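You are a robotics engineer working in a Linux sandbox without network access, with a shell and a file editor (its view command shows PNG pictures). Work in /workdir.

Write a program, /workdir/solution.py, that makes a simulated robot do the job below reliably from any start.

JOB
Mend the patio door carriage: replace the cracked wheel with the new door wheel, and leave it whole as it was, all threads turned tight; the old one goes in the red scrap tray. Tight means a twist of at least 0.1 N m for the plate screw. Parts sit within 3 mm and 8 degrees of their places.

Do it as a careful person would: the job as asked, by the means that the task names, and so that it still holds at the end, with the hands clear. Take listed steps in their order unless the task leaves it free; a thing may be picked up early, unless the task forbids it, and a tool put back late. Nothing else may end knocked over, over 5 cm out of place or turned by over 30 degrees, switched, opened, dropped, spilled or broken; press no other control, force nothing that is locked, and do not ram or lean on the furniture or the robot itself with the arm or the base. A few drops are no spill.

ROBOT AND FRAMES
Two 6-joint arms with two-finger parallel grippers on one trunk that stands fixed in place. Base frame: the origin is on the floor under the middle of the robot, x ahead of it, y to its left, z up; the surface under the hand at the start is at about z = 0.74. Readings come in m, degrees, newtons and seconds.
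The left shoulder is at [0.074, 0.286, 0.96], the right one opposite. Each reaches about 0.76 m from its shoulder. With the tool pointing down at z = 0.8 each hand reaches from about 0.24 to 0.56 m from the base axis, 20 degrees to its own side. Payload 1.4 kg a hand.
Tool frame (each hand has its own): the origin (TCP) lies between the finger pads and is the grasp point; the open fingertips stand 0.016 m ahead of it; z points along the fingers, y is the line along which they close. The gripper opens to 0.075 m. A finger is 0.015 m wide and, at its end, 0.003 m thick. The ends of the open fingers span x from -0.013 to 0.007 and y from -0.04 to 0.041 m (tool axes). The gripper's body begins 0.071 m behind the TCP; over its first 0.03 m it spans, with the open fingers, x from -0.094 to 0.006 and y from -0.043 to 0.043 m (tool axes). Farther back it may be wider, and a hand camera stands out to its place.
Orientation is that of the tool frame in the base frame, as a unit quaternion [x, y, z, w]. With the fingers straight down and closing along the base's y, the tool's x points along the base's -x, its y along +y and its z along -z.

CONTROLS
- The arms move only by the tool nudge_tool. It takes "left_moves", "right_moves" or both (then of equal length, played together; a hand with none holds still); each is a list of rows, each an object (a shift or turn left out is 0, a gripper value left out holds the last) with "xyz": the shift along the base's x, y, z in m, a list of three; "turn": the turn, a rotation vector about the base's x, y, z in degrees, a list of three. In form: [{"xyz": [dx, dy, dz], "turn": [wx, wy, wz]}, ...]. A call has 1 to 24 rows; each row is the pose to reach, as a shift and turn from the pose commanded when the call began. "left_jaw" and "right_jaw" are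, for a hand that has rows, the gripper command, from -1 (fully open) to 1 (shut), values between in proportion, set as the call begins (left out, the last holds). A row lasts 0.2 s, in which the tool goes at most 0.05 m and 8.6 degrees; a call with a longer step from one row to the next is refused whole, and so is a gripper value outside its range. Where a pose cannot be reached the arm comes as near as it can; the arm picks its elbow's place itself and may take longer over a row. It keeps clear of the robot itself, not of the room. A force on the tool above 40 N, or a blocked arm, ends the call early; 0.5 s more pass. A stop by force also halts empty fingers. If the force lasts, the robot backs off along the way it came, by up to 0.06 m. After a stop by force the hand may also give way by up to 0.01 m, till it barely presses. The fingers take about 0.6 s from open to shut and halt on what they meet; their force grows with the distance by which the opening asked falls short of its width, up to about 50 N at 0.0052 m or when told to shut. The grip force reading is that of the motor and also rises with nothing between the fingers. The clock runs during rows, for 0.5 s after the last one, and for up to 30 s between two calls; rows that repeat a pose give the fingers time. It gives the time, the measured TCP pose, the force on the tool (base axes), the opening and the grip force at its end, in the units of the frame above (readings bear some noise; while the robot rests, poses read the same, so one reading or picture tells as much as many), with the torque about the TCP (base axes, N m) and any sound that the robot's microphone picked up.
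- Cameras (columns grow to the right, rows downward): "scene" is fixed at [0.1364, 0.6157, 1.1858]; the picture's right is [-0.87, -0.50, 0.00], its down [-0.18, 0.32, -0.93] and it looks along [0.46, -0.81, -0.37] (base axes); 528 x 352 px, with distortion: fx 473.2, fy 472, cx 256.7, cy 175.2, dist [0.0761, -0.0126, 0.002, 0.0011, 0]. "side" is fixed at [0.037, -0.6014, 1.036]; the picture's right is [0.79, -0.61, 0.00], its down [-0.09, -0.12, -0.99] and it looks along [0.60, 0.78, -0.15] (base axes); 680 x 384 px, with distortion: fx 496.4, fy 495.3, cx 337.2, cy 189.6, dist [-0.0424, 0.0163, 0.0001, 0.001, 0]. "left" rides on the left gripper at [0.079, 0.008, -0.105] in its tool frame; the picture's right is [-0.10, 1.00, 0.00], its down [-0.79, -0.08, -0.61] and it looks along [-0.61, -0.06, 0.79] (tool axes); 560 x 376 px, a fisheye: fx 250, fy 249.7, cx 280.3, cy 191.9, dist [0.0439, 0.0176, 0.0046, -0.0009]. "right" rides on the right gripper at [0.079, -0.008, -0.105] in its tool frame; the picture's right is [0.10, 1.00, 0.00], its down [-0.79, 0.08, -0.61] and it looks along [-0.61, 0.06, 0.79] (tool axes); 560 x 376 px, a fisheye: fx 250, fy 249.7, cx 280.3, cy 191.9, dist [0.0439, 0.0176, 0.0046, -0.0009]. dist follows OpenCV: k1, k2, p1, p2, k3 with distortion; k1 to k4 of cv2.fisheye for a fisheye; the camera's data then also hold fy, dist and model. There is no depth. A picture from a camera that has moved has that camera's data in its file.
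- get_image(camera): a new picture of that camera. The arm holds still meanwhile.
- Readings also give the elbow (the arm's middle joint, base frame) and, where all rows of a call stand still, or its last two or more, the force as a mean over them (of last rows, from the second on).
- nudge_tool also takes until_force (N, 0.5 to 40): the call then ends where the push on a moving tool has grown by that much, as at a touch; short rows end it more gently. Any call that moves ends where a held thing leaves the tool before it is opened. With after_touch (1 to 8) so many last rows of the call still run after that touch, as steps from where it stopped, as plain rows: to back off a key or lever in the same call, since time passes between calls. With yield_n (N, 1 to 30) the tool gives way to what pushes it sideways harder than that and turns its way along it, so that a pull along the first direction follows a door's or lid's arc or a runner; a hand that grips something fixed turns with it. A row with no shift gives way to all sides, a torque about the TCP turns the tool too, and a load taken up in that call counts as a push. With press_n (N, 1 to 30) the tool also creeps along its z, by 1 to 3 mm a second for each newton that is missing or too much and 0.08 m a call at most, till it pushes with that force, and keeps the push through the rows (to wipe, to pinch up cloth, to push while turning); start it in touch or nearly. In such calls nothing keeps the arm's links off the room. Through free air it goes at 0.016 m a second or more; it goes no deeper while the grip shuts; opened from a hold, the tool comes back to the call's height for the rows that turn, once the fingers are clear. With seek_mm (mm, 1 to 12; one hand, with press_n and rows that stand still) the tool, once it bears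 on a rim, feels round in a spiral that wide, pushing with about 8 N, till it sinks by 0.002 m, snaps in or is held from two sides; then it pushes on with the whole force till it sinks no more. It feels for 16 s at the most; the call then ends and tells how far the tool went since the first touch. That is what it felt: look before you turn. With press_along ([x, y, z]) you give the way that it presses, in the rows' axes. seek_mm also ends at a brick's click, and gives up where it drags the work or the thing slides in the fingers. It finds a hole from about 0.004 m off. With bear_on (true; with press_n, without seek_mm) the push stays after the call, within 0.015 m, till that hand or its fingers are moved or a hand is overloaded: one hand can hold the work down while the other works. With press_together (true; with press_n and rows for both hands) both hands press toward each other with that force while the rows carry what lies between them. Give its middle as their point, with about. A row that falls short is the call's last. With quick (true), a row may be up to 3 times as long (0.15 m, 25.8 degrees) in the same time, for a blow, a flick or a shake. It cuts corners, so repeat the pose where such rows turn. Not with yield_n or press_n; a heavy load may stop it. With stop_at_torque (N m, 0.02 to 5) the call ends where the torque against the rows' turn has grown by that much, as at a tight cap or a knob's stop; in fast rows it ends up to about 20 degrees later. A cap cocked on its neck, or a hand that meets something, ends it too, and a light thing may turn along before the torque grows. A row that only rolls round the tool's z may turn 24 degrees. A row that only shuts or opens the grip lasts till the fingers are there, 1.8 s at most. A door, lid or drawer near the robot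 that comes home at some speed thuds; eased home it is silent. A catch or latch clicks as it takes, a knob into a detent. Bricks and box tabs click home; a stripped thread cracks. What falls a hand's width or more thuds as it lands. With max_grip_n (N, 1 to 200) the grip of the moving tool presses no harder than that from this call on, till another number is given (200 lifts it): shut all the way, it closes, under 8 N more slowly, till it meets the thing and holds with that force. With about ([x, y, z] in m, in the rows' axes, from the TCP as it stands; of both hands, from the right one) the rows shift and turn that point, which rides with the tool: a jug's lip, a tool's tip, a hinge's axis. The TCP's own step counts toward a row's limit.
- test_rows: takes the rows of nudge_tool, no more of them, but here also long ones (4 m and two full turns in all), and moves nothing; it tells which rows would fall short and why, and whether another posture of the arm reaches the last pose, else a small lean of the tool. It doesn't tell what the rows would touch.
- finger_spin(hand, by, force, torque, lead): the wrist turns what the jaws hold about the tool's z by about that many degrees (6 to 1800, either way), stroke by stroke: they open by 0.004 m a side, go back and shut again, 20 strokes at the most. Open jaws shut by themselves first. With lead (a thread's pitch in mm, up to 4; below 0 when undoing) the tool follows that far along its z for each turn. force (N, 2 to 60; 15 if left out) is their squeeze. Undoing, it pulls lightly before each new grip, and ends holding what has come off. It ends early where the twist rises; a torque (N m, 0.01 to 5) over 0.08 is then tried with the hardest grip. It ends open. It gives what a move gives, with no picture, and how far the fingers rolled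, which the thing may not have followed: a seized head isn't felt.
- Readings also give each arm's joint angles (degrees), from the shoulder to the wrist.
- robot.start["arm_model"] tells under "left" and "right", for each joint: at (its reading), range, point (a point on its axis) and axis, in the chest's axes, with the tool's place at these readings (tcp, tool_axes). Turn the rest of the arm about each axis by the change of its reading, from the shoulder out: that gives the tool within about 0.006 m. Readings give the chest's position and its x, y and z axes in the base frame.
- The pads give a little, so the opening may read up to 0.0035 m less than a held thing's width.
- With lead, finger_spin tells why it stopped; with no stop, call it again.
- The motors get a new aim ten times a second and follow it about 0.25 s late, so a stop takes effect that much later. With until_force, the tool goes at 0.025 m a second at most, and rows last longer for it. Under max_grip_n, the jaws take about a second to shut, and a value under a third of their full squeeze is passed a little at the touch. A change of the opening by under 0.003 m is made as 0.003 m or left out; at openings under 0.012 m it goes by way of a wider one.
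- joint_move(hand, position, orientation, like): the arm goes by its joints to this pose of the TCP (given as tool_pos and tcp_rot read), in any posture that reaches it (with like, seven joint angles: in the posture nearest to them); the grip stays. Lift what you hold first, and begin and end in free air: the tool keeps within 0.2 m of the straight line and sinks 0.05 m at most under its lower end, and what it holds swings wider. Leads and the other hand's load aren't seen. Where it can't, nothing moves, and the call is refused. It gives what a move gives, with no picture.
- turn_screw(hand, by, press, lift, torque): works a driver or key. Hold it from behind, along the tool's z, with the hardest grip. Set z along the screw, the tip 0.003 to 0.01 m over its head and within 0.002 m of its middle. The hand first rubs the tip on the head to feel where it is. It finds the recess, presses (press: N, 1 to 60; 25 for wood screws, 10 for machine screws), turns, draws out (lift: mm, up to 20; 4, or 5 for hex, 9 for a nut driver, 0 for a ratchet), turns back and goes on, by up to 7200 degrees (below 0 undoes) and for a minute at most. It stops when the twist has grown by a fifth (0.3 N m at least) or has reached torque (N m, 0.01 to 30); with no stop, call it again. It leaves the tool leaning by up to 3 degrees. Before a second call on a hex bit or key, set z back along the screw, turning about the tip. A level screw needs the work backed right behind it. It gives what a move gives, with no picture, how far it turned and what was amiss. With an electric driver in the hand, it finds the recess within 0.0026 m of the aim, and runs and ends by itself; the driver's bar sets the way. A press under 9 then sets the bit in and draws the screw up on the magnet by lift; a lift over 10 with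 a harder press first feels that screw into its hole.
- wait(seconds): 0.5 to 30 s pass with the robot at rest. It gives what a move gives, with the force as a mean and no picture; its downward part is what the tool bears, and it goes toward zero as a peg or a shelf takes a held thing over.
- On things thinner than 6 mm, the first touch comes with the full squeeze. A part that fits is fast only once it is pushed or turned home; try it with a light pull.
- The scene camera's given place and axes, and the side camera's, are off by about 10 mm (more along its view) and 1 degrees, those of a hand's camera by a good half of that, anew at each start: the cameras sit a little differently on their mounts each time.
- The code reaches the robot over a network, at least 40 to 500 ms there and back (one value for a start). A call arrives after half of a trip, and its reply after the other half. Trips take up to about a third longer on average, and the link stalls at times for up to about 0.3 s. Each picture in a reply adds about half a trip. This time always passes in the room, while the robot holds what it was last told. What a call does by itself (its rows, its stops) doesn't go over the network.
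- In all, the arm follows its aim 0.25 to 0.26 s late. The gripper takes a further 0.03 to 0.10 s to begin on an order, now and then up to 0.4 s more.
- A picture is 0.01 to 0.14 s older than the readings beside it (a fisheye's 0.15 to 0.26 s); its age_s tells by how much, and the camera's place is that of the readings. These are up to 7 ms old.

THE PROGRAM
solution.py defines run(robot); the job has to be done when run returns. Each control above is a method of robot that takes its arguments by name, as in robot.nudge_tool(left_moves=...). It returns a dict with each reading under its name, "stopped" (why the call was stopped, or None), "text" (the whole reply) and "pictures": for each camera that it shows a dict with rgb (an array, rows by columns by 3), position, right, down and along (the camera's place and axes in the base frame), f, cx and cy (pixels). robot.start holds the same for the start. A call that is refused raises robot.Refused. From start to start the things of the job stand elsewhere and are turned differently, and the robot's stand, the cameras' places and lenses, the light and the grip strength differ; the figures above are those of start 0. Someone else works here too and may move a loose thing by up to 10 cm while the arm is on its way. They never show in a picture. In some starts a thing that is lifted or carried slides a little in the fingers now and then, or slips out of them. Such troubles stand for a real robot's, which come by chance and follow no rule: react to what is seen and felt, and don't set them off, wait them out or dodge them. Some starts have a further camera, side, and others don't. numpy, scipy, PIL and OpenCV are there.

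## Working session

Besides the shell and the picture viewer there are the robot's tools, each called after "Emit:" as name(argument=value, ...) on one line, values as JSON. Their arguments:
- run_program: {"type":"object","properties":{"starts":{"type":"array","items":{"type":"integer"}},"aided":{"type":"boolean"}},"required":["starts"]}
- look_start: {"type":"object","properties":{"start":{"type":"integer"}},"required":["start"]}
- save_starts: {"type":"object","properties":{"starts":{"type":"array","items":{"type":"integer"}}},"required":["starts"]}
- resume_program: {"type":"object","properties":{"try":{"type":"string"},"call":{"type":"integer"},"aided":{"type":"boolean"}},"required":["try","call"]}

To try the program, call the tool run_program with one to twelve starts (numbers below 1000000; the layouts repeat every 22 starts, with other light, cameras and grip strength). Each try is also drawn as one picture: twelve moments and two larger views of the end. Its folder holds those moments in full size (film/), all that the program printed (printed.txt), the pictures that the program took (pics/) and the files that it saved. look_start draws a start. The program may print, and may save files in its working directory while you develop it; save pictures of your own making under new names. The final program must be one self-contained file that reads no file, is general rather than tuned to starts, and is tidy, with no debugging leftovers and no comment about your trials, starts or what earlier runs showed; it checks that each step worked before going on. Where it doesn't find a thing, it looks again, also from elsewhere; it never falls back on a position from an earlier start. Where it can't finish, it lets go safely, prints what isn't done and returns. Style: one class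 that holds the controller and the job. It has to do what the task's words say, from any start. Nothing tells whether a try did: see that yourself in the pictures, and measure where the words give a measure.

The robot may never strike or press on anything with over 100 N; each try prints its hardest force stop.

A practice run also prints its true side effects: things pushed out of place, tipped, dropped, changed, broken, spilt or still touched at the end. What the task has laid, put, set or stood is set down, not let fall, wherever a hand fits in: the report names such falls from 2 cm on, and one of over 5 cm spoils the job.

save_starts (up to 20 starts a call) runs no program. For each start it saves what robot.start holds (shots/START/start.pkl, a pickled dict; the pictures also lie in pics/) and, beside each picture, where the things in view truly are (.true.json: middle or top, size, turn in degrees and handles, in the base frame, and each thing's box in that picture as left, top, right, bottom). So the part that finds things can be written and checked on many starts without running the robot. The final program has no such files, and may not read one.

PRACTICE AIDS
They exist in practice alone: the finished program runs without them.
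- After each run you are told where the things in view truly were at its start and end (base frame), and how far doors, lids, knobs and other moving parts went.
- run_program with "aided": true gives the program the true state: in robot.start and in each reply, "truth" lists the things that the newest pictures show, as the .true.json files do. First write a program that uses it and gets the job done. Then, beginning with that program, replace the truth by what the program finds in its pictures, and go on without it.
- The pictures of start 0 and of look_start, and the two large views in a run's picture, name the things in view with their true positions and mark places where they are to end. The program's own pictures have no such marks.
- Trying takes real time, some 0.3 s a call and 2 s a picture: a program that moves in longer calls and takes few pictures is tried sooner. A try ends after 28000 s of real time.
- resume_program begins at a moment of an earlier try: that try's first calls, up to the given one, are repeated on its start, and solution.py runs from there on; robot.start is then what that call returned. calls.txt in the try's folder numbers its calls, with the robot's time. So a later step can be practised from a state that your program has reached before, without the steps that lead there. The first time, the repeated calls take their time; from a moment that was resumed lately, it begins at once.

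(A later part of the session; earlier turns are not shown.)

```bash
cd /workdir && cat src/e_control.py
```

```text
# ---------------------------------------------------------------- the controller and the job

HANDS = {"left": 1, "right": -1}
OPEN = 0.075
STIFFNESS = np.array([80.0, 80, 80, 10, 10, 10])
SWINGS = np.linspace(1, 0, 11) * (-1) ** np.arange(11)
WIGGLE = np.array([0.6, 0.7, -1.0, 1.2, 1.2, 1.5]) * DEG
# What is learnt about each arm: joint zeros, shift and turn of its foot, sag per joint, the camera's seat
# on the gripper, and a passing rest that fades as the arm moves on.
ZEROS, FOOT, SAG, SEAT, REST = slice(0, 6), slice(6, 12), slice(12, 16), slice(16, 22), slice(22, 28)
REST_DOUBT = spread(0.8, 0.2)
FIRST_DOUBT = np.diag(np.concatenate([
    (np.array([1.2, 1.2, 1.2, 2.5, 2.5, 3.5]) * DEG) ** 2, np.diag(spread((35, 35, 12), (0.8, 0.8, 3))),
    (np.array([0.12, 0.15, 0.5, 0.5]) * DEG) ** 2, np.diag(spread(5, 0.4)), np.diag(REST_DOUBT)]))
# High poses from which the bench is searched: x, y to the hand's own side, z, yaw to the other side, and pitch.
LOOKOUTS = [(0.36, 0.13, 1.04, 0, 26), (0.36, 0.0, 1.03, 15, 26), (0.35, 0.32, 1.04, 15, 22),
            (0.3, 0.15, 0.99, 0, 8), (0.3, 0.0, 0.99, 45, 14), (0.3, 0.33, 1.0, -20, 8),
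            (0.45, 0.12, 1.02, 5, 29), (0.42, 0.0, 1.0, 25, 30), (0.42, 0.34, 1.04, -10, 28)]
# Close poses from which the carriage is inspected: place in its frame, yaw and pitch.
CLOSE_LOOKS = [((-0.05, -0.02, 0.12), 40, 10), ((-0.06, -0.02, 0.13), -10, 35)]
# Ways to hold a thing, as hand and pitch, the best first: for fitting a part, for merely moving it,
# for standing a fallen driver up, and for merely moving that.
FINE_WAYS = [("right", pitch) for pitch in (10, 16, 22, 28)]
ALL_WAYS = [(hand, pitch) for pitch in (14, 24, 32, 35, 38, 41, 44, 50, 56) for hand in ("right", "left")]
RIGHTING_WAYS = [("right", pitch) for pitch in (54, 48, 60, 66)]
LYING_WAYS = [(hand, pitch) for pitch in (90, -90, 105, 75, -75, 120, -120, 60, -60, 130, 138, 144, 150)
              for hand in ("right", "left")]
# The room wanted round the hand beyond a cushion, from ample to scant. Plans are made without the last.
MARGINS = (5 * MM, 1 * MM, -2 * MM, -5 * MM)
# Where a part that doesn't drop over its pin is tried in turn.
SEARCH = np.array([(0, 0), (-1.5, 0), (1.5, 0), (0, -1.8), (0, 1.8), (-3, 0), (-2, -2), (-2, 2), (2, 2), (2, -2)]) * MM
UNDO, TIGHTEN = 1, -1
NOWHERE = standing((2, 0, 0))


def pinch(name, pitch):
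    """The tool's pose in a thing's frame, at a pitch in degrees: low on both sides of a part, or on the driver's handle.

    A pitch below 0 takes the handle with the hand rolled over.
    """
    if name == "driver":
        return hand_pose((-0.006, 0, 0.164), np.pi * (pitch < 0), pitch * DEG)
    tips = (-0.005 * np.cos(2 * pitch * DEG), 0, KINDS[name]["tips"] * (2 if pitch > 30 and "wheel" in name else 1))
    return hand_pose(tips, 0, pitch * DEG) @ pose((-0.0055, 0, -0.016))


def bar_pinch(way, back):
    """The tool's pose, in the driver's frame, with one finger on the bar's end and the other on the handle."""
    slant = pose(rotvec=(0, 0, way * 18 * DEG))
    return hand_pose((0, 0.008, 0.1042), -90 * DEG, 100 * DEG) @ slant @ pose((0, 0, -back))


class Trouble(Exception):
    """A step went wrong; another go may mend it. lost names a thing that has to be found anew."""

    def __init__(self, what, lost=None):
        super().__init__(what)
        self.lost = lost


class Unfinished(Exception):
    """A step could not be done."""


class CarriageMender:
    def __init__(self, robot):
        self.robot = robot
        self.arms = {hand: make_arm(robot.start, hand) for hand in HANDS}
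        self.state, self.angles, self.things = {}, {}, {}
        self.note(robot.start)
        self.sent = {hand: self.reading(hand) for hand in HANDS}
        self.bias = {hand: np.zeros(6) for hand in HANDS}
        self.load = {hand: 0.0 for hand in HANDS}
        self.mount = {hand: inv(self.arms[hand]["tool"]) @ make_view(robot.start["pictures"][hand])["read"]
                      for hand in HANDS}
        self.learnt = {hand: np.zeros(len(FIRST_DOUBT)) for hand in HANDS}
        self.doubt = {hand: FIRST_DOUBT.copy() for hand in HANDS}
        self.last_angles = {hand: self.arms[hand]["home"] for hand in HANDS}
        self.bare = np.zeros(bench_grid(0, 0.01).shape[:2], bool)
        self.used_spots, self.pin, self.bar = [], None, None
        self.screw_rise, self.screw_order = [0.0, 0.0], [0, 1]

    # ------------------------------------------------------------ where the hands truly are

    def reading(self, hand):
        return pose(self.state[hand + "_tool_pos"], Rotation.from_quat(self.state[hand + "_tcp_rot"]).as_rotvec())

    def width(self, hand):
        return self.state[hand + "_width"]

    def true_tool(self, hand, angles, learnt=None):
        """The tool's true pose at these joint readings."""
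        learnt = self.learnt[hand] if learnt is None else learnt
        arm = self.arms[hand]
        tool, jacobian, points = forward(arm, angles)
        weights = ((2, points[1:3].mean(0), 1.4), (3, points[2:4].mean(0), 1.0), (4, points[3], 0.4),
                   (6, apply(tool, (-0.04, 0, -0.12)), 1.0), (6, tool[:3, 3], self.load[hand] / 9.8))
        torques = np.zeros(6)
        for count, centre, mass in weights:
            lever = centre - points[:count]
            torques[:count] += 9.8 * mass * (lever[:, 0] * jacobian[4, :count] - lever[:, 1] * jacobian[3, :count])
        bent = angles + learnt[ZEROS]
        bent[1:5] += learnt[SAG] * (torques[1:5] - (9, 4.5, 0, 0))
        return moved(twist(learnt[FOOT], arm["points"][0]) @ forward(arm, bent)[0], learnt[REST])

    def seat(self, hand, learnt=None):
        """The camera's true pose in the tool's frame."""
        return moved(self.mount[hand], (self.learnt[hand] if learnt is None else learnt)[SEAT])

    def tool(self, hand):
        return self.true_tool(hand, self.angles[hand])

    def posture(self, hand, goal):
        """The joint readings at which the tool truly stands at the goal, or as near as it can."""
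        wanted, angles = goal, None
        for _ in range(5):
            angles = solve(self.arms[hand], wanted, angles)
            wanted = moved(forward(self.arms[hand], angles)[0], gap(goal, self.true_tool(hand, angles)))
        return angles

    def room(self, hand, *goals):
        """The least room that the joints have left at these poses, in degrees; below 0 if one is out of reach."""
        postures = [self.posture(hand, goal) for goal in goals]
        return min(joint_room(self.arms[hand], angles) - norm(gap(goal, self.true_tool(hand, angles))) / MM
                   for goal, angles in zip(goals, postures))

    def bearing(self, hand, at):
        """The direction in which a place lies from the hand's shoulder."""
        away = at[:3, 3] - self.arms[hand]["points"][0]
        return np.arctan2(away[1], away[0])

    def too_far(self, hand, goal):
        return self.posture(hand, goal)[2] < BENT + 2 * DEG

    def learn(self, hand, slopes, expected, step, doubt):
        """Takes in a measured twist that depends, by these slopes, on what is learnt."""
        gain = self.doubt[hand] @ slopes.T @ np.linalg.inv(expected)
        self.learnt[hand] = self.learnt[hand] + gain @ step
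        self.doubt[hand] = self.doubt[hand] - gain @ (expected - doubt) @ gain.T

    # ------------------------------------------------------------ where the things are
    # A thing's pose "at" is given in the frame of what carries it, "by": a hand, another thing, or None.

    def add(self, name, at, by=None):
        self.things[name] = dict(KINDS[name], at=at, by=by, way=None)

    def frame(self, by):
        return np.eye(4) if by is None else self.tool(by) if by in HANDS else self.where(by)

    def where(self, name):
        return self.frame(self.things[name]["by"]) @ self.things[name]["at"]

    def put(self, name, at, by):
        """Notes that a thing stands at this pose of the base frame, and what carries it."""
        self.things[name].update(at=inv(self.frame(by)) @ at, by=by)

    def held(self, hand):
        return next((name for name, thing in self.things.items() if thing["by"] == hand), None)

    def family(self, name):
        """A thing and all that rides on it."""
        return [name] + [each for child, thing in self.things.items() if thing["by"] == name
                         for each in self.family(child)]

    def whole_shape(self, name):
        back = inv(self.where(name))
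        return [piece for each in self.family(name) for piece in placed(self.things[each]["shape"], back @ self.where(each))]

    # ------------------------------------------------------------ seeing

    def snap(self, hand):
        """A view from the hand's camera at rest, posed by what is learnt so far."""
        for _ in range(3):
            view = make_view(self.robot.get_image(camera=hand)["pictures"][hand])
            read = view["read"] @ inv(self.mount[hand])
            if norm(gap(read, self.reading(hand))[:3]) < 2.5 * MM:
                break
            self.pause(0.5)
        self.angles[hand] = solve(self.arms[hand], read, self.angles[hand], 0)
        view["hand"], view["angles"] = hand, self.angles[hand]
        view["grippers"] = [(gripper_solids(round(self.width(each) / MM)), inv(self.tool(hand)) @ self.tool(each),
                             (1.5 if each == hand else 10) * MM) for each in HANDS]
        keep = np.exp(-norm(view["angles"] - self.last_angles[hand]) / (40 * DEG) - 0.05)
        fade = np.ones(len(FIRST_DOUBT))
        fade[REST] = keep
        self.learnt[hand] = self.learnt[hand] * fade
        self.doubt[hand] = self.doubt[hand] * np.outer(fade, fade)
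        self.doubt[hand][REST, REST] += (1 - keep ** 2) * REST_DOUBT
        self.last_angles[hand] = view["angles"]
        self.pose_view(view)
        log_view(self, view)
        return view

    def pose_view(self, view, but=None):
        """Sets the view's pose, and lets the grippers and all known things, but one and its riders, screen it."""
        view["tool"] = self.true_tool(view["hand"], view["angles"])
        view["pose"] = view["tool"] @ self.seat(view["hand"])
        view["screens"] = [(shape, view["tool"] @ at, margin) for shape, at, margin in view["grippers"]]
        view["screens"] += [(thing["shape"], self.where(name), -0.25 * MM) for name, thing in self.things.items()
                            if name not in (self.family(but) if but else ())]

    def view_slopes(self, view, pivot):
        """How a thing seems to move in the view, as a twist about the pivot, with what is learnt."""
        hand, slopes, here = view["hand"], [], pose(pivot)
        for nudge in 1e-6 * np.eye(len(FIRST_DOUBT)):
            learnt = self.learnt[hand] + nudge
            camera = self.true_tool(hand, view["angles"], learnt) @ self.seat(hand, learnt)
            slopes.append(gap(camera @ inv(view["pose"]) @ here, here) / -1e-6)
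        return np.array(slopes).T

    def find_seat(self, view, hand):
        """Learns how the camera sits on its gripper from the outline of the fingers."""
        own = dict(view, pose=self.seat(hand), screens=[])
        slopes = -np.eye(len(FIRST_DOUBT))[SEAT]
        expected = slopes @ self.doubt[hand] @ slopes.T
        found = search([own], finger_outline(self.width(hand)), np.eye(4), expected, own["pose"][:3, 3], 4000, 8)
        log("seat", hand, round(found["share"], 2), fmt(found["step"]))
        if found["share"] > 0.55:
            self.learn(hand, slopes, expected, found["step"], found["doubt"])
        return found["share"] > 0.55

    def sight(self, view, name, own_doubt=None, near=None):
        """Finds a thing where it is thought to be, or near another pose, and tells whether it is there.

        What the thing's own doubt doesn't account for corrects the view and what is learnt about the arm.
        """
        hand, at, shape = view["hand"], self.where(name), self.whole_shape(name)
        self.pose_view(view, name)
        pivot = at[:3, 3]
        slopes = self.view_slopes(view, pivot)
        own_doubt = np.zeros((6, 6)) if own_doubt is None else own_doubt
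        expected = slopes @ self.doubt[hand] @ slopes.T + own_doubt
        found = fit([view], shape, at, expected, pivot, None if near is None else gap(near, at), (3, 2.5, 2, 1.5, 1.5))
        if near is None and (found["share"] < 0.6 or np.trace(expected[:3, :3]) > (3 * MM) ** 2):
            found = max(found, search([view], shape, at, expected * 2, pivot), key=lambda each: each["share"])
        good = found["share"] > 0.42 and found["count"] > (15 if own_doubt.any() else 40)
        log("sight", hand, name, round(found["share"], 2), int(found["count"]), fmt(found["step"]), round(found["surprise"], 1))
        if good:
            if found["step"] @ np.linalg.solve(expected, found["step"]) > 30 and not own_doubt.any():
                jump = np.linalg.solve(slopes[:, REST], found["step"])
                self.doubt[hand][REST, REST] += np.outer(jump, jump) + REST_DOUBT
                expected = slopes @ self.doubt[hand] @ slopes.T
            found = fit([view], shape, at, expected / 3, pivot, found["step"], (1.5, 1.5))
            self.learn(hand, slopes, expected, found["step"], found["doubt"] * 3)
            self.put(name, moved(at, own_doubt @ np.linalg.solve(expected, found["step"])), self.things[name]["by"])
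        self.pose_view(view)
        return good

    def refine(self, views, name, doubt, pivot=None, widen=(1,)):
        """Finds a thing in views whose poses are trusted, and tells whether it is there."""
        at, shape, best = self.where(name), self.whole_shape(name), None
        for view in views:
            self.pose_view(view, name)
        for factor in widen:
            found = search(views, shape, at, doubt * factor ** 2, pivot, 500 * factor)
            best = found if best is None or found["share"] > best["share"] + 0.08 else best
            if best["share"] > 0.65:
                break
        good = best["share"] > 0.42 and best["count"] > 15
        log("refine", name, len(views), round(best["share"], 2), int(best["count"]), fmt(best["step"]), factor)
        if good:
            self.put(name, best["at"], self.things[name]["by"])
        return good

    def look(self, hand):
        """A view that is set right by the carriage, as far as it shows that."""
        view = self.snap(hand)
        if self.edges_shown(view, "stand") > 90:
            self.sight(view, "stand")
        return view

    def edges_shown(self, view, name):
        """How many of a thing's edge points the view ought to show."""
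        self.pose_view(view, name)
        return len(visible_edges(view, self.whole_shape(name), self.where(name))[0])

    def find_body(self, view):
        """The carriage has a little play in its stand."""
        self.pose_view(view, "body")
        found = fit([view], self.whole_shape("body"), self.where("body"), spread((0.5, 0.5, 0.01), (0.01, 0.01, 0.2)),
                    reaches=(2, 1.5, 1.5))
        log("body", round(found["share"], 2), int(found["count"]), fmt(gap(found["at"], self.where("stand"))))
        if found["share"] > 0.42 and found["count"] > 40 and norm(gap(found["at"], self.where("stand"))[:3]) < 2.5 * MM:
            self.put("body", found["at"], "stand")
        self.pose_view(view)

    def find_held(self, view):
        """Finds how a thing sits in the hand whose camera took the view: it can slide and turn between the pads."""
        name = self.held(view["hand"])
        self.pose_view(view)
        axes = np.kron(np.eye(2), view["tool"][:3, :3])
        doubt = axes @ spread((1.2, 0.5, 1.0), (0.3, 1.0, 0.4)) @ axes.T
        return self.refine([view], name, doubt, view["tool"][:3, 3], (1, 5))

    def spot(self, views, name):
        """Searches the views for a thing. Returns the pose at which it seems to stand, or None.

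        A thing that may lie at any height has to show in all of the views at once.
        """
        kind, shape, best, most = KINDS[name], self.whole_shape(name), None, 0.0
        for view in views:
            self.pose_view(view, name)
        for view in views:
            some = views if len(kind["levels"]) > 1 else [view]
            places = [guess for level in kind["levels"] for guess in guesses(view, kind, level)]
            for guess, lie in product(places, kind["lies"]):
                found = search(some, shape, guess @ lie, kind["rough"], guess[:3, 3])
                whole = sum(len(visible_edges(dict(each, screens=[]), shape, found["at"])[0]) for each in some)
                merit = found["share"] * np.sqrt(found["count"] / max(1, whole)) * found["count"] / (found["count"] + 15)
                log("spot", name, round(found["share"], 2), int(found["count"]), round(merit, 2), found["at"][:3, 3], round(heading(found["at"]) / DEG))
                if found["share"] > 0.55 and merit > max(most, 0.3):
                    best, most = found["at"], merit
            if most > 0.55:
                break
        return best

    def lookouts(self, hand):
        """Goes from one look-out to the next."""
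        self.make_way(hand)
        for x, y, z, yaw, pitch in LOOKOUTS:
            self.travel(hand, hand_pose((x, y * HANDS[hand], z), -yaw * HANDS[hand] * DEG, pitch * DEG))
            yield

    def find(self, name, hand="right", views=()):
        """Finds a thing anywhere on the bench: in the given views, or else from the look-outs."""
        looks = (self.look(hand) for _ in self.lookouts(hand))
        count = 3 if name == "driver" else 1
        for some in chain([views], iter(lambda: list(islice(looks, count)), [])):
            seems = self.spot(some, name)
            if seems is not None:
                self.put(name, seems if name == "driver" else upright(seems, BENCH), None)
                return
        raise Unfinished(f"the {name} is nowhere to be seen")

    def inspect(self):
        """Close views of the carriage from two sides."""
        self.make_way("right")
        views = []
        for xyz, yaw, pitch in CLOSE_LOOKS:
            self.travel("right", self.within_reach("right", self.where("stand") @ hand_pose(xyz, yaw * DEG, pitch * DEG)))
            views.append(self.look("right"))
        return views

    def home(self, name):
        """A part's seat in the carriage's frame."""
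        return pose((*((0, 0) if name == "plate" else self.pin), SEATS[name]))

    def find_on_carriage(self, name):
        """Tells whether a part has come to rest on its seat, or anywhere else on the carriage."""
        views, shape, seat = self.inspect(), KINDS[name]["shape"], self.where("body") @ self.home(name)
        for view in views:
            self.pose_view(view, name)
        twins = [self.where(each) for each, thing in self.things.items() if each != name and thing["shape"] is shape]
        fits = [search(views, shape, seat, spread(1.5, 1.5))]
        fits += [search(views, shape, guess, spread((8, 8, 12), (9, 9, 6)))
                 for view in views for guess in guesses(view, KINDS[name], 0.025)]
        log("on carriage", [(round(each["share"], 2), int(each["count"]), fmt(gap(each["at"], seat))) for each in fits])
        fits = [each for each in fits if each["share"] > 0.5 and each["count"] > 20
                and all(norm(gap(each["at"], twin)[:3]) > 0.008 for twin in twins)]
        if not fits:
            return False
        at = max(fits, key=lambda each: each["share"] * np.sqrt(each["count"]))["at"]
        if norm(gap(at, seat)[:3]) < 2 * MM:
            self.put(name, seat, "body")
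        else:
            self.put(name, at, "stand" if at[2, 3] > BENCH + 0.006 else None)
        return True

    def find_in_block(self):
        """Tells whether the driver has dropped back into its hole."""
        self.travel("right", self.in_block(back=0.13) @ self.driver_grip())
        handle = apply(self.in_block(), [(0, 0, z) for z in np.linspace(0.12, 0.21, 10)])
        there = colours(self.look("right"), handle)["deep blue"].mean() > 0.25
        if there:
            self.put("driver", self.in_block(), "block")
        return there

    def find_again(self, name):
        """Finds a thing that was moved or has fallen, beginning with where it may have got caught."""
        below = np.array([(*self.where(name)[:2, 3], BENCH)])
        near = {each: distance(below, KINDS[each]["shape"], self.where(each))[0] < 0.06 for each in ("stand", "block")}
        self.put(name, NOWHERE, None)
        if name == "driver":
            self.note_bar(None)
        if not (name in SEATS and near["stand"] and self.find_on_carriage(name)
                or name == "driver" and near["block"] and self.find_in_block()):
            self.find(name, "left" if self.held("left") else "right")

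    # ------------------------------------------------------------ moving

    def note(self, reply):
        """Takes in a reply. The joint readings tell a tool's turn better than its own reading does."""
        self.state = reply
        for hand, arm in self.arms.items():
            angles = np.radians(reply[hand + "_joint angles"])[arm["used"]]
            tool, jacobian, _ = forward(arm, angles)
            error = gap(self.reading(hand), tool) * (1, 1, 1, 0.25, 0.25, 0.25)
            self.angles[hand] = angles + np.linalg.solve(jacobian.T @ jacobian + 1e-6 * np.eye(6), jacobian.T @ error)

    def pause(self, seconds):
        self.note(self.robot.wait(seconds=seconds))

    def command(self, hand, angles):
        """The pose to ask for so that the soft joints come to these angles under their load."""
        give = forward(self.arms[hand], angles)[1][2] / STIFFNESS
        return forward(self.arms[hand], angles + self.bias[hand] + self.load[hand] * give)[0]

    def play(self, hand, poses, **options):
        """Sends poses, one a row, and leaves out those just out of reach. Returns why the arm stopped early, or None."""
        skip = 0
        while poses:
            steps = [gap(each, self.sent[hand]) for each in poses[:24]]
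            if norm(steps[0][:3]) > 0.05 or norm(steps[0][3:]) > 8.5 * DEG:
                return "out of reach"
            rows = [{"xyz": step[:3].tolist(), "turn": np.degrees(step[3:]).tolist()} for step in steps]
            self.note(self.robot.nudge_tool(**{hand + "_moves": rows}, **options))
            short = re.search(r"out of reach.*?row (\d+)", self.state["text"])
            self.sent[hand] = self.command(hand, self.angles[hand]) if short else poses[len(rows) - 1]
            poses = poses[max(int(short[1]), 1) + skip if short else len(rows):]
            skip = 2 * skip + 1 if short else 0
            log_play(self, hand, rows, options)
            if self.state["stopped"]:
                self.sent = {each: self.reading(each) for each in HANDS}
                return self.state["stopped"]
        return None

    def move(self, hand, *goals, stride=0.035, load=None, wiggle=0.0):
        """Takes the tool along straight lines through true poses, and returns the joint angles that it aimed at.

        load is the weight that the hand is to bear from now on; below 0 it presses down. A wiggle shakes every
        joint less and less at the end, so that friction leaves none of them off its aim.
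        """
        self.load[hand] = self.load[hand] if load is None else load
        rows = [self.sent[hand]]
        for goal in goals:
            angles = self.posture(hand, goal)
            start, step = rows[-1], gap(self.command(hand, angles), rows[-1])
            count = int(np.ceil(1.3 * max(norm(step[:3]) / stride, norm(step[3:]) / (6 * DEG), 1e-6)))
            parts = np.arange(1, count + 1) / count
            rows += [moved(start, step * part) for part in parts - 0.3 * np.sin(2 * np.pi * parts) / (2 * np.pi)]
        rows += [self.command(hand, angles + wiggle * WIGGLE * part) for part in SWINGS] if wiggle else []
        stopped = self.play(hand, rows[1:] + rows[-1:])
        name = self.held(hand)
        if name and self.width(hand) < KINDS[name]["width"] - 8 * MM:
            self.release(hand, None)
            raise Trouble(f"the {name} slipped out of the fingers", name)
        if stopped:
            raise Trouble(f"the arm stopped early: {stopped}")
        return angles

    def settle(self, hand, *goals, wiggle=0.8):
        """Moves in free air and comes to rest as exactly as it can."""
        angles = self.move(hand, *goals, wiggle=wiggle)
        there = self.command(hand, self.angles[hand])
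        if norm(gap(there, self.sent[hand])[:3]) > 0.014:
            self.sent[hand] = there
        else:
            self.bias[hand] = self.bias[hand] + 0.5 * (angles - self.angles[hand]).clip(-2 * DEG, 2 * DEG)

    def align(self, hand, goal, point=(0, 0, 0), within=0.7 * MM):
        """Settles the tool till a point of it is, seen from above, where the goal has it. Tells whether it had to move."""
        for count in range(7):
            miss = norm((apply(self.tool(hand), point) - apply(goal, point)) * (1, 1, 0.4))
            log("   align", np.round((apply(self.tool(hand), point) - apply(goal, point)) / MM, 1))
            if miss < within + max(0, count - 3) * 0.8 * MM:
                return count > 0
            self.settle(hand, goal)
        raise Trouble("the hand doesn't get to its place")

    def sink(self, hand, goal, stride=0.006, point=(0, 0, 0)):
        """Goes down to a goal without shaking, and makes up for what friction holds a point of the tool back."""
        aim, offset = goal, pose(point)
        for _ in range(3):
            self.move(hand, aim, stride=stride)
            lag = gap(goal @ offset, self.tool(hand) @ offset)
            log("   sink", fmt(lag))
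            if lag[2] > -MM or norm(gap(aim @ offset, goal @ offset)[:3]) > 6 * MM:
                break
            aim = moved(aim @ offset, 0.7 * lag) @ inv(offset)
        return aim

    def clearance(self, hand, goal, width, but=None):
        """How far the hand, its forearm and its load would stay from the bench and all things but one."""
        points, wants = gripper_points(round(width / MM))
        wrist = apply(goal, (-0.044, 0, -0.24))
        forearm = wrist + np.arange(0, 0.25, 0.03)[:, None] * unit(self.arms[hand]["points"][1] - wrist)
        points, wants = np.vstack([apply(goal, points), forearm]), np.append(wants, np.full(len(forearm), 0.05))
        name = self.held(hand)
        if name and name != but:
            load = apply(goal @ self.things[name]["at"], outer_points(self.things[name]["shape"]))
            points, wants = np.vstack([points, load]), np.append(wants, np.zeros(len(load)))
        gaps = [distance(points, thing["shape"], self.where(each)) for each, thing in self.things.items()
                if each not in (name, but)]
        return (np.min(gaps + [points[:, 2] - BENCH], 0) - wants).min()

    def within_reach(self, hand, goal):
        """The goal, drawn toward the shoulder if the arm is too short for it."""
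        inward = unit((self.arms[hand]["points"][0] - goal[:3, 3]) * (1, 1, 0))
        for _ in range(12):
            if not self.too_far(hand, goal):
                break
            goal = pose(0.008 * inward) @ goal
        return goal

    def crossing(self, hand, start, goal):
        """Poses from one to another: just these two if the joints allow a straight line, else as the joints take it."""
        step = gap(goal, start)
        if norm(step[3:]) < 20 * DEG or self.room(hand, *(moved(start, step * part) for part in (0.25, 0.5, 0.75))) > 0:
            return [start, goal]
        postures = np.linspace(self.posture(hand, start), self.posture(hand, goal), 5)
        return [start] + [self.true_tool(hand, angles) for angles in postures[1:-1]] + [goal]

    def travel(self, hand, goal, exactly=False):
        """Goes up, across and down to the goal, as low as what is in the way allows."""
        here, routes = self.tool(hand), []
        for lift in (0, 0.02, 0.04, 0.07, 0.1, 0.14, 0.19, 0.25):
            top = min(max(here[2, 3], goal[2, 3]) + lift, 1.1)
            route = self.crossing(hand, *(self.within_reach(hand, raised(end, top - end[2, 3])) for end in (here, goal)))
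            least = min(self.clearance(hand, moved(a, gap(b, a) * part), self.width(hand)) for a, b in zip(route, route[1:])
                        for part in np.linspace(0, 1, 3 + int(norm(gap(b, a)[:3]) / 0.02)))
            routes.append((least, route + [goal]))
            if least > 0.014:
                break
        least, route = max(routes, key=lambda each: each[0])
        log("travel", hand, goal[:3, 3], "lift", lift, "least", round(least / MM), len(route))
        route = [end for end, after in zip(route, route[1:]) if min(norm(gap(end, each)) for each in (here, after)) > MM]
        (self.settle if exactly else self.move)(hand, *route, goal)

    def make_way(self, hand):
        """Parks the other hand to its own side."""
        other = next(each for each in HANDS if each != hand)
        rest = hand_pose((0.29, 0.34 * HANDS[other], 1.03), -15 * DEG * HANDS[other], 15 * DEG)
        if norm(gap(rest, self.tool(other))[:3]) > 0.06:
            self.travel(other, rest)

    def grip(self, hand, width, force=200):
        """Sets the jaws to an opening, or with 0 shuts them with this force. Returns the opening."""
        rows = [self.sent[hand]] * (3 if width else 7)
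        self.play(hand, rows, max_grip_n=force, **{hand + "_jaw": float(1 - 2 * min(width, OPEN) / OPEN)})
        return self.width(hand)

    def release(self, hand, by, spare=0.014):
        """Opens the hand. What it held is carried by something else from now on."""
        name = self.held(hand)
        self.put(name, self.where(name), by)
        self.things[name]["way"] = None
        self.load[hand] = 0.0
        self.grip(hand, KINDS[name]["width"] + spare)
```

```bash
cd /workdir && sed -n 1,330p src/f_job.py
```

```text
    # ------------------------------------------------------------ getting to know the bench

    def calibrate(self, hand, poses):
        """Learns how the arm differs from its readings by looking at the carriage from several sides."""
        for _ in self.lookouts(hand):
            view = self.snap(hand)
            seems = self.spot([view], "stand")
            if seems is not None and hand == "right":
                self.put("stand", upright(seems, BENCH), None)
            if seems is not None and self.sight(view, "stand", near=seems):
                break
        else:
            raise Unfinished("the carriage is nowhere to be seen")
        views = [view]
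        for xyz, yaw, pitch in poses:
            goal = self.where("stand") @ hand_pose(xyz, yaw * DEG, pitch * DEG)
            self.travel(hand, self.within_reach(hand, goal))
            views.append(self.look(hand))
        return views

    def survey(self):
        """Finds the carriage and the other things, and sets both arms right."""
        for hand in HANDS:
            view = make_view(self.robot.start["pictures"][hand])
            for _ in self.lookouts(hand) if not self.find_seat(view, hand) else ():
                if self.find_seat(self.snap(hand), hand):
                    break
        self.add("stand", NOWHERE)
        self.add("body", np.eye(4), "stand")
        self.add("plate", pose((0, 0, PLATE_SEAT)), "body")
        for pin, wheel, spacer in zip(PINS, ("good wheel", "cracked wheel"), ("other spacer", "spacer")):
            self.add(wheel, pose((*pin, WHEEL_SEAT)), "body")
            self.add(spacer, pose((*pin, SPACER_SEAT)), "body")
        views = self.calibrate("right", [((-0.17, -0.03, 0.29), 0, 0), ((-0.05, 0.04, 0.27), 30, 25)])
        for name in ("block", "tray", "new wheel", "leaflet"):
            self.add(name, NOWHERE)
        self.add("driver", pose((0, 0, BLOCK_FLOOR)), "block")
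        for name in ("block", "tray", "new wheel"):
            self.find(name, views=views)
        seems = self.spot(views, "leaflet")
        if seems is not None:
            self.put("leaflet", upright(seems, BENCH), None)
        grid = bench_grid(0, 0.01)
        for view in views:
            self.pose_view(view)
            self.bare |= in_sight(view, grid) & (colours(view, grid)["grey"] > 0.5)
        self.tell_wheels(self.inspect()[-1])
        self.calibrate("left", [((-0.1, 0.12, 0.16), -45, 55)])

    def tell_wheels(self, view):
        """The cracked wheel has yellowed. Notes which of the two pins it is on."""
        rim = circle(0, 0, 0.013, 0.0215, 60)["edges"][:, :3]
        rim = rim[rim[:, 0] < -0.012]
        good, cracked = (colours(view, apply(self.where(name), rim))["yellow"].mean()
                         for name in ("good wheel", "cracked wheel"))
        log("yellow", good, cracked)
        if good > cracked:
            for a, b in (("good wheel", "cracked wheel"), ("other spacer", "spacer")):
                self.things[a]["at"], self.things[b]["at"] = self.things[b]["at"], self.things[a]["at"]
        self.pin = self.things["cracked wheel"]["at"][:2, 3]

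    def free_spots(self, name, near):
        """Bare places on the bench with room for a thing and the fingers round it, the nearest first."""
        grid, out, taken = bench_grid(0, 0.01), [], list(self.used_spots)
        points = outer_points(KINDS[name]["shape"])
        places = grid[12:38:2, 10:-10:2].reshape(-1, 3)
        for xyz in places[np.argsort(norm(places[:, :2] - near[:2]))]:
            if any(norm((xyz - each)[:2]) < 0.03 for each in taken):
                continue
            for at in (standing(xyz, heading(self.where("stand"))) @ lie for lie in KINDS[name]["lies"]):
                covered = apply(at, points)
                cells = np.round((covered - grid[0, 0])[:, :2] / 0.01).astype(int).clip(0, np.array(self.bare.shape) - 1)
                if self.bare[tuple(cells.T)].mean() > 0.9 and all(
                        distance(covered, thing["shape"], self.where(each)).min() > 0.035
                        for each, thing in self.things.items() if each != name):
                    out.append(at)
                    taken.append(xyz)
            if len(out) >= 16 * len(KINDS[name]["lies"]):
                break
        return out

    # ------------------------------------------------------------ carrying things

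    def reach_for(self, hand, name, at, grip, margin):
        """The thing's pose at a place, turned, if it is round, so that the hand has room to grip it; or None."""
        places = [at]
        if len(KINDS[name]["half"]) == 1:
            easiest = heading(self.where("stand")) if at[2, 3] > BENCH + 0.01 else self.bearing(hand, at)
            places = [standing(at[:3, 3], easiest + turn * DEG) for turn in sorted(range(-70, 71, 10), key=abs)]
        for place in places:
            if self.clearance(hand, raised(place @ grip, 0.006), KINDS[name]["width"] + 0.016, name) > margin:
                room = self.room(hand, place @ grip, raised(place @ grip, 0.05))
                if room > 400 * margin:
                    return place
                if room < -25:
                    break
        return None

    def plan(self, name, ways, start, targets):
        """The best of the ways to hold a thing with which it can be both taken and brought to one of the targets."""
        for margin, (hand, pitch) in product(MARGINS[:-1], ways):
            places = (self.reach_for(hand, name, at, pinch(name, pitch), margin) for at in [start] + targets)
            if next(places) is not None and any(place is not None for place in places):
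                return hand, pitch
        return None

    def best_place(self, name, way, targets):
        """The first of the targets at which the hand has ample room, or else the most."""
        places = (self.reach_for(way[0], name, at, pinch(name, way[1]), margin) for margin, at in product(MARGINS, targets))
        return next((place for place in places if place is not None), None)

    def take(self, name, way):
        hand, kind, grip, seated = way[0], KINDS[name], pinch(name, way[1]), self.things[name]["by"] == "body"
        self.make_way(hand)
        self.grip(hand, kind["width"] + 0.016)
        hover = 0.04 if name == "driver" else 0.022
        for height in (0.05, hover + 0.002, None):
            place = self.best_place(name, way, [self.where(name)])
            if place is None:
                raise Trouble(f"there is no room to grip the {name}")
            if height:
                self.travel(hand, raised(place @ grip, height), exactly=True)
                view = self.look(hand)
                if seated:
                    self.find_body(view)
                elif not self.sight(view, name, kind["doubt"]):
                    raise Trouble(f"the {name} is not where it was", name)
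        goal = place @ grip
        self.align(hand, raised(goal, hover), (0, 0, 0.016), 1.2 * MM)
        self.sink(hand, goal)
        log_truth(self, "at the " + name, fmt(gap(self.tool(hand), goal)))
        if abs(self.grip(hand, 0, kind["squeeze"]) - kind["width"]) > 3.5 * MM:
            self.grip(hand, kind["width"] + 0.016)
            raise Trouble(f"the fingers missed the {name}", name)
        slip = gap(inv(self.tool(hand)) @ goal, np.eye(4)) * (1, 0, 1, 0, 1, 0)
        self.things[name].update(at=moved(np.eye(4), slip) @ inv(grip), by=hand, way=way)
        rise = max(0.025, BENCH + PIN_TOP + 0.015 - place[2, 3]) if place[2, 3] > BENCH + 0.01 else 0.025
        self.move(hand, goal, raised(goal, rise), stride=0.007, load=kind["weight"])
        log_truth(self, "lifted " + name, fmt(gap(self.tool(hand), raised(goal, rise))))
        self.find_held(self.look(hand))

    def carry(self, name, ways, targets):
        """Takes a thing up, and returns a target that the hand can bring it to.

        Where no one grip will do for both ends, the thing is laid down in front of the robot and taken anew.
        """
        thing = self.things[name]
        for _ in range(2):
            way = None if thing["way"] else self.plan(name, ways, self.where(name), targets)
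            log("plan", name, way)
            if way:
                self.take(name, way)
            place = self.best_place(name, thing["way"], targets) if thing["way"] in ways else None
            if place is not None:
                return place
            spots = self.free_spots(name, np.array([0.37, -0.25] if name == "driver" else [0.39, 0.02]))
            self.lay_aside(name, [spot for spot in spots if self.plan(name, ways, spot, targets)])
        raise Unfinished(f"the {name} can't be brought to its place")

    def lay(self, name, place, on=None):
        """Sets a held thing down, on the bench or in the tray, and sees that it lies there."""
        thing = self.things[name]
        hand = thing["by"]
        self.travel(hand, raised(place, 0.04) @ inv(thing["at"]), exactly=True)
        view = self.look(hand)
        self.find_held(view)
        if on:
            inside = inv(self.where(on)) @ place
            if not self.sight(view, on, ON_BENCH):
                raise Trouble(f"the {on} is not where it was", on)
            place = self.where(on) @ inside
        goal = place @ inv(thing["at"])
        self.align(hand, raised(goal, 0.035), within=2.5 * MM)
        self.sink(hand, goal, 0.008)
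        self.move(hand, raised(goal, -0.002), load=0.0)
        log_truth(self, "laid " + name, fmt(gap(self.tool(hand), goal)))
        self.release(hand, on)
        self.put(name, pose(gap(self.tool(hand), goal)[:3] * (1, 1, 0)) @ place, on)
        self.move(hand, raised(goal, 0.05), stride=0.012)
        if not self.sight(self.look(hand), name, thing["doubt"]):
            raise Trouble(f"the {name} doesn't lie where it was put", name)

    def lay_aside(self, name, spots, ways=()):
        """Lays a thing on one of these spots of the bench."""
        way = self.things[name]["way"]
        if not way:
            plans = (self.plan(name, some, self.where(name), spots)
                     for some in (ways, LYING_WAYS if name == "driver" else ALL_WAYS))
            way = next(filter(None, plans), None)
            log("plan aside", name, way, len(spots))
            if way:
                self.take(name, way)
        place = self.best_place(name, way, spots) if way else None
        if place is None:
            raise Unfinished(f"the {name} can't be brought within reach")
        self.used_spots.append((place @ inv(LYING) if name == "driver" else place)[:3, 3])
        self.lay(name, place)

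    def take_off(self, name, offset):
        """Takes a part off the carriage and lays it near this place in the carriage's frame."""
        if self.things[name]["by"] is not None:
            self.lay_aside(name, self.free_spots(name, apply(self.where("stand"), offset)), FINE_WAYS)

    def scrap(self, name):
        inside = apply(inv(self.where("tray")), self.where(name)[:3, 3])
        if self.things[name]["way"] or (np.abs(inside) > (0.03, 0.042, 0.012)).any():
            places = [self.where("tray") @ pose((0, y, TRAY_FLOOR)) for y in (0, -0.015, 0.015)]
            self.lay(name, self.carry(name, ALL_WAYS, places), "tray")

    def seat_goal(self, name, turn, height, aside=(0, 0)):
        """The tool's pose for a held part at this height over the carriage's base, above its seat or a little aside."""
        return self.where("body") @ standing((*(self.home(name)[:2, 3] + aside), height), turn) @ inv(self.things[name]["at"])

    def on_carriage(self, name):
        """A thing's place in the carriage's frame."""
        return (inv(self.where("body")) @ self.where(name))[:3, 3]

    def find_pin(self, name, turn):
        """Lowers a held part lightly, here and there round its pin, till it drops over that."""
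        weight, drift = KINDS[name]["weight"], np.zeros(2)
        for count, aside in enumerate(SEARCH):
            if count:
                self.move("right", self.seat_goal(name, turn, PIN_TOP + 0.007, aside - drift), stride=0.004,
                          load=weight, wiggle=0.6)
            for push in (0, 0.6):
                self.move("right", self.seat_goal(name, turn, PIN_TOP - 0.003, aside - drift), stride=0.003,
                          load=weight - push, wiggle=0.6)
                log_truth(self, "seeking")
                if self.on_carriage(name)[2] < PIN_TOP - 0.0025:
                    return
            drift += 0.6 * ((self.on_carriage(name) - self.home(name)[:3, 3])[:2] - aside)
        raise Trouble(f"the {name} doesn't find the pin")

    def slip_on(self, name):
        """Slips a part over its pin, or the plate over both, and sees that it sits on its seat."""
        thing, seat = self.things[name], SEATS[name]
        if thing["by"] == "body":
            return
        turn = heading(self.carry(name, FINE_WAYS, [self.where("body") @ self.home(name)])) - heading(self.where("body"))
        self.travel("right", self.seat_goal(name, turn, PIN_TOP + 0.022), exactly=True)
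        for hover in (0.012, 0.005):
            view = self.look("right")
            self.find_body(view)
            self.find_held(view)
            self.align("right", self.seat_goal(name, turn, PIN_TOP + hover), thing["at"][:3, 3], hover / 6)
        log_truth(self, "over the pin")
        self.find_pin(name, turn)
        for push, wiggle in ((1.5, 0), (3, 0.3), (6, 0.4), (12, 0.4)):
            self.move("right", self.seat_goal(name, turn, seat), stride=0.005, load=thing["weight"] - push, wiggle=wiggle)
            log_truth(self, "pushed", self.state["right_wrist_force"])
            if self.on_carriage(name)[2] < seat + 0.7 * MM:
                break
        if self.on_carriage(name)[2] > seat + 2.5 * MM:
            raise Trouble(f"the {name} doesn't go down over the pin")
        goal = self.seat_goal(name, turn, seat)
        self.move("right", goal, load=0.0)
        self.release("right", "body", 0.012)
        thing["at"] = self.home(name)
        self.move("right", raised(goal, 0.05), stride=0.008)
        view = self.look("right")
        self.find_body(view)
        seen = self.refine([view], name, spread(1.0, 1.0))
        log_truth(self, "seated " + name, fmt(gap(thing["at"], self.home(name))))
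        if not seen or norm(gap(thing["at"], self.home(name))[:3]) > 2 * MM:
            raise Trouble(f"the {name} doesn't sit on its seat", name)
        thing["at"] = self.home(name)

    # ------------------------------------------------------------ the driver

    def over_screw(self, index, height):
        """The driver's pose with its tip at this height over a screw, turned the way the arm reaches it."""
        at = self.where("body") @ pose((*SCREWS[index], height))
        return standing(at[:3, 3], 0.8 * self.bearing("right", at))

    def in_block(self, height=BLOCK_FLOOR, back=0.0):
        """The driver's pose with its tip at this height in, or over, the block's hole."""
        return self.where("block") @ pose((-back, 0, height))

    def driver_grip(self):
        """The grip with the least pitch at which the arm reaches both the block and the screws with ease."""
        places = [self.in_block(), self.in_block(BLOCK_TOP), self.over_screw(0, 0.06), self.over_screw(1, 0.06)]
        rooms = {pitch: self.room("right", *(at @ pinch("driver", pitch) for at in places)) for pitch in range(28, 57, 2)}
        pitch = max(rooms, key=lambda each: min(rooms[each], 4))
        if rooms[pitch] < -3:
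            raise Unfinished("the driver is out of reach")
        return pinch("driver", pitch)

    def wield(self, at):
        """The tool's pose for the held driver at this pose, or leaning toward the robot if the arm is too short."""
        for lean in range(13):
            goal = at @ pose(rotvec=(0, -lean * DEG, 0)) @ inv(self.things["driver"]["at"])
            if not self.too_far("right", goal):
                break
        return goal

    def note_bar(self, way):
        self.bar, self.things["driver"]["shape"] = way, driver_shape(way)

    def see_driver(self, back, up):
        """Looks at the driver in its block, from this far behind and above the grip. The bar's red end marks its front."""
        driver = self.things["driver"]
        self.travel("right", self.in_block(BLOCK_FLOOR + up, back) @ self.driver_grip(), exactly=True)
        view = self.look("right")
        if not self.sight(view, "block", ON_BENCH):
            raise Trouble("the block is not where it was", "block")
        if not self.refine([view], "driver", spread((1, 1, 0.3), (0.7, 0.7, 3)), widen=(1, 3)):
            raise Trouble("the driver is not seen in its block", "driver")
        turns, ends = turned(0, 90, 180, -90), [[(side * x, 0, 0.101) for x in (0.017, 0.02, 0.024)] for side in (-1, 1)]
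        shown = [colours(view, apply(self.where("driver") @ turn, ends)) for turn in turns]
        merits = [each["red"][0].mean() + each["green"][1].mean() for each in shown]
        log("faces", np.round(merits, 2))
        driver["at"] = driver["at"] @ turns[np.argmax(merits + np.array([0.25, 0, 0, 0]))]

    def turn_driver(self):
        """Turns the driver in its block by one stroke toward the way that the block faces."""
        driver, middle = self.things["driver"], self.bearing("right", self.where("block"))

        def goal(yaw, pitch):
            return standing(self.where("driver")[:3, 3], middle + yaw) @ pinch("driver", pitch)

        wanted = -heading(driver["at"])
        slack = 10 * DEG * np.sign(wanted)
        faces = wrap(heading(self.where("driver")) - middle + slack, 90 * DEG) - slack
        start, end = np.clip([faces, faces + wanted], -45 * DEG, 45 * DEG)
        pitch = max(range(36, 91, 6), key=lambda each: min(self.room("right", goal(start, each), goal(end, each)), 4))
        log("turn driver", np.degrees([wanted, faces, start, end]), pitch)
        self.travel("right", goal(start, pitch) @ pose((0, 0, -0.06)), exactly=True)
        if not self.sight(self.look("right"), "driver"):
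            raise Trouble("the driver is not seen in its block")
```

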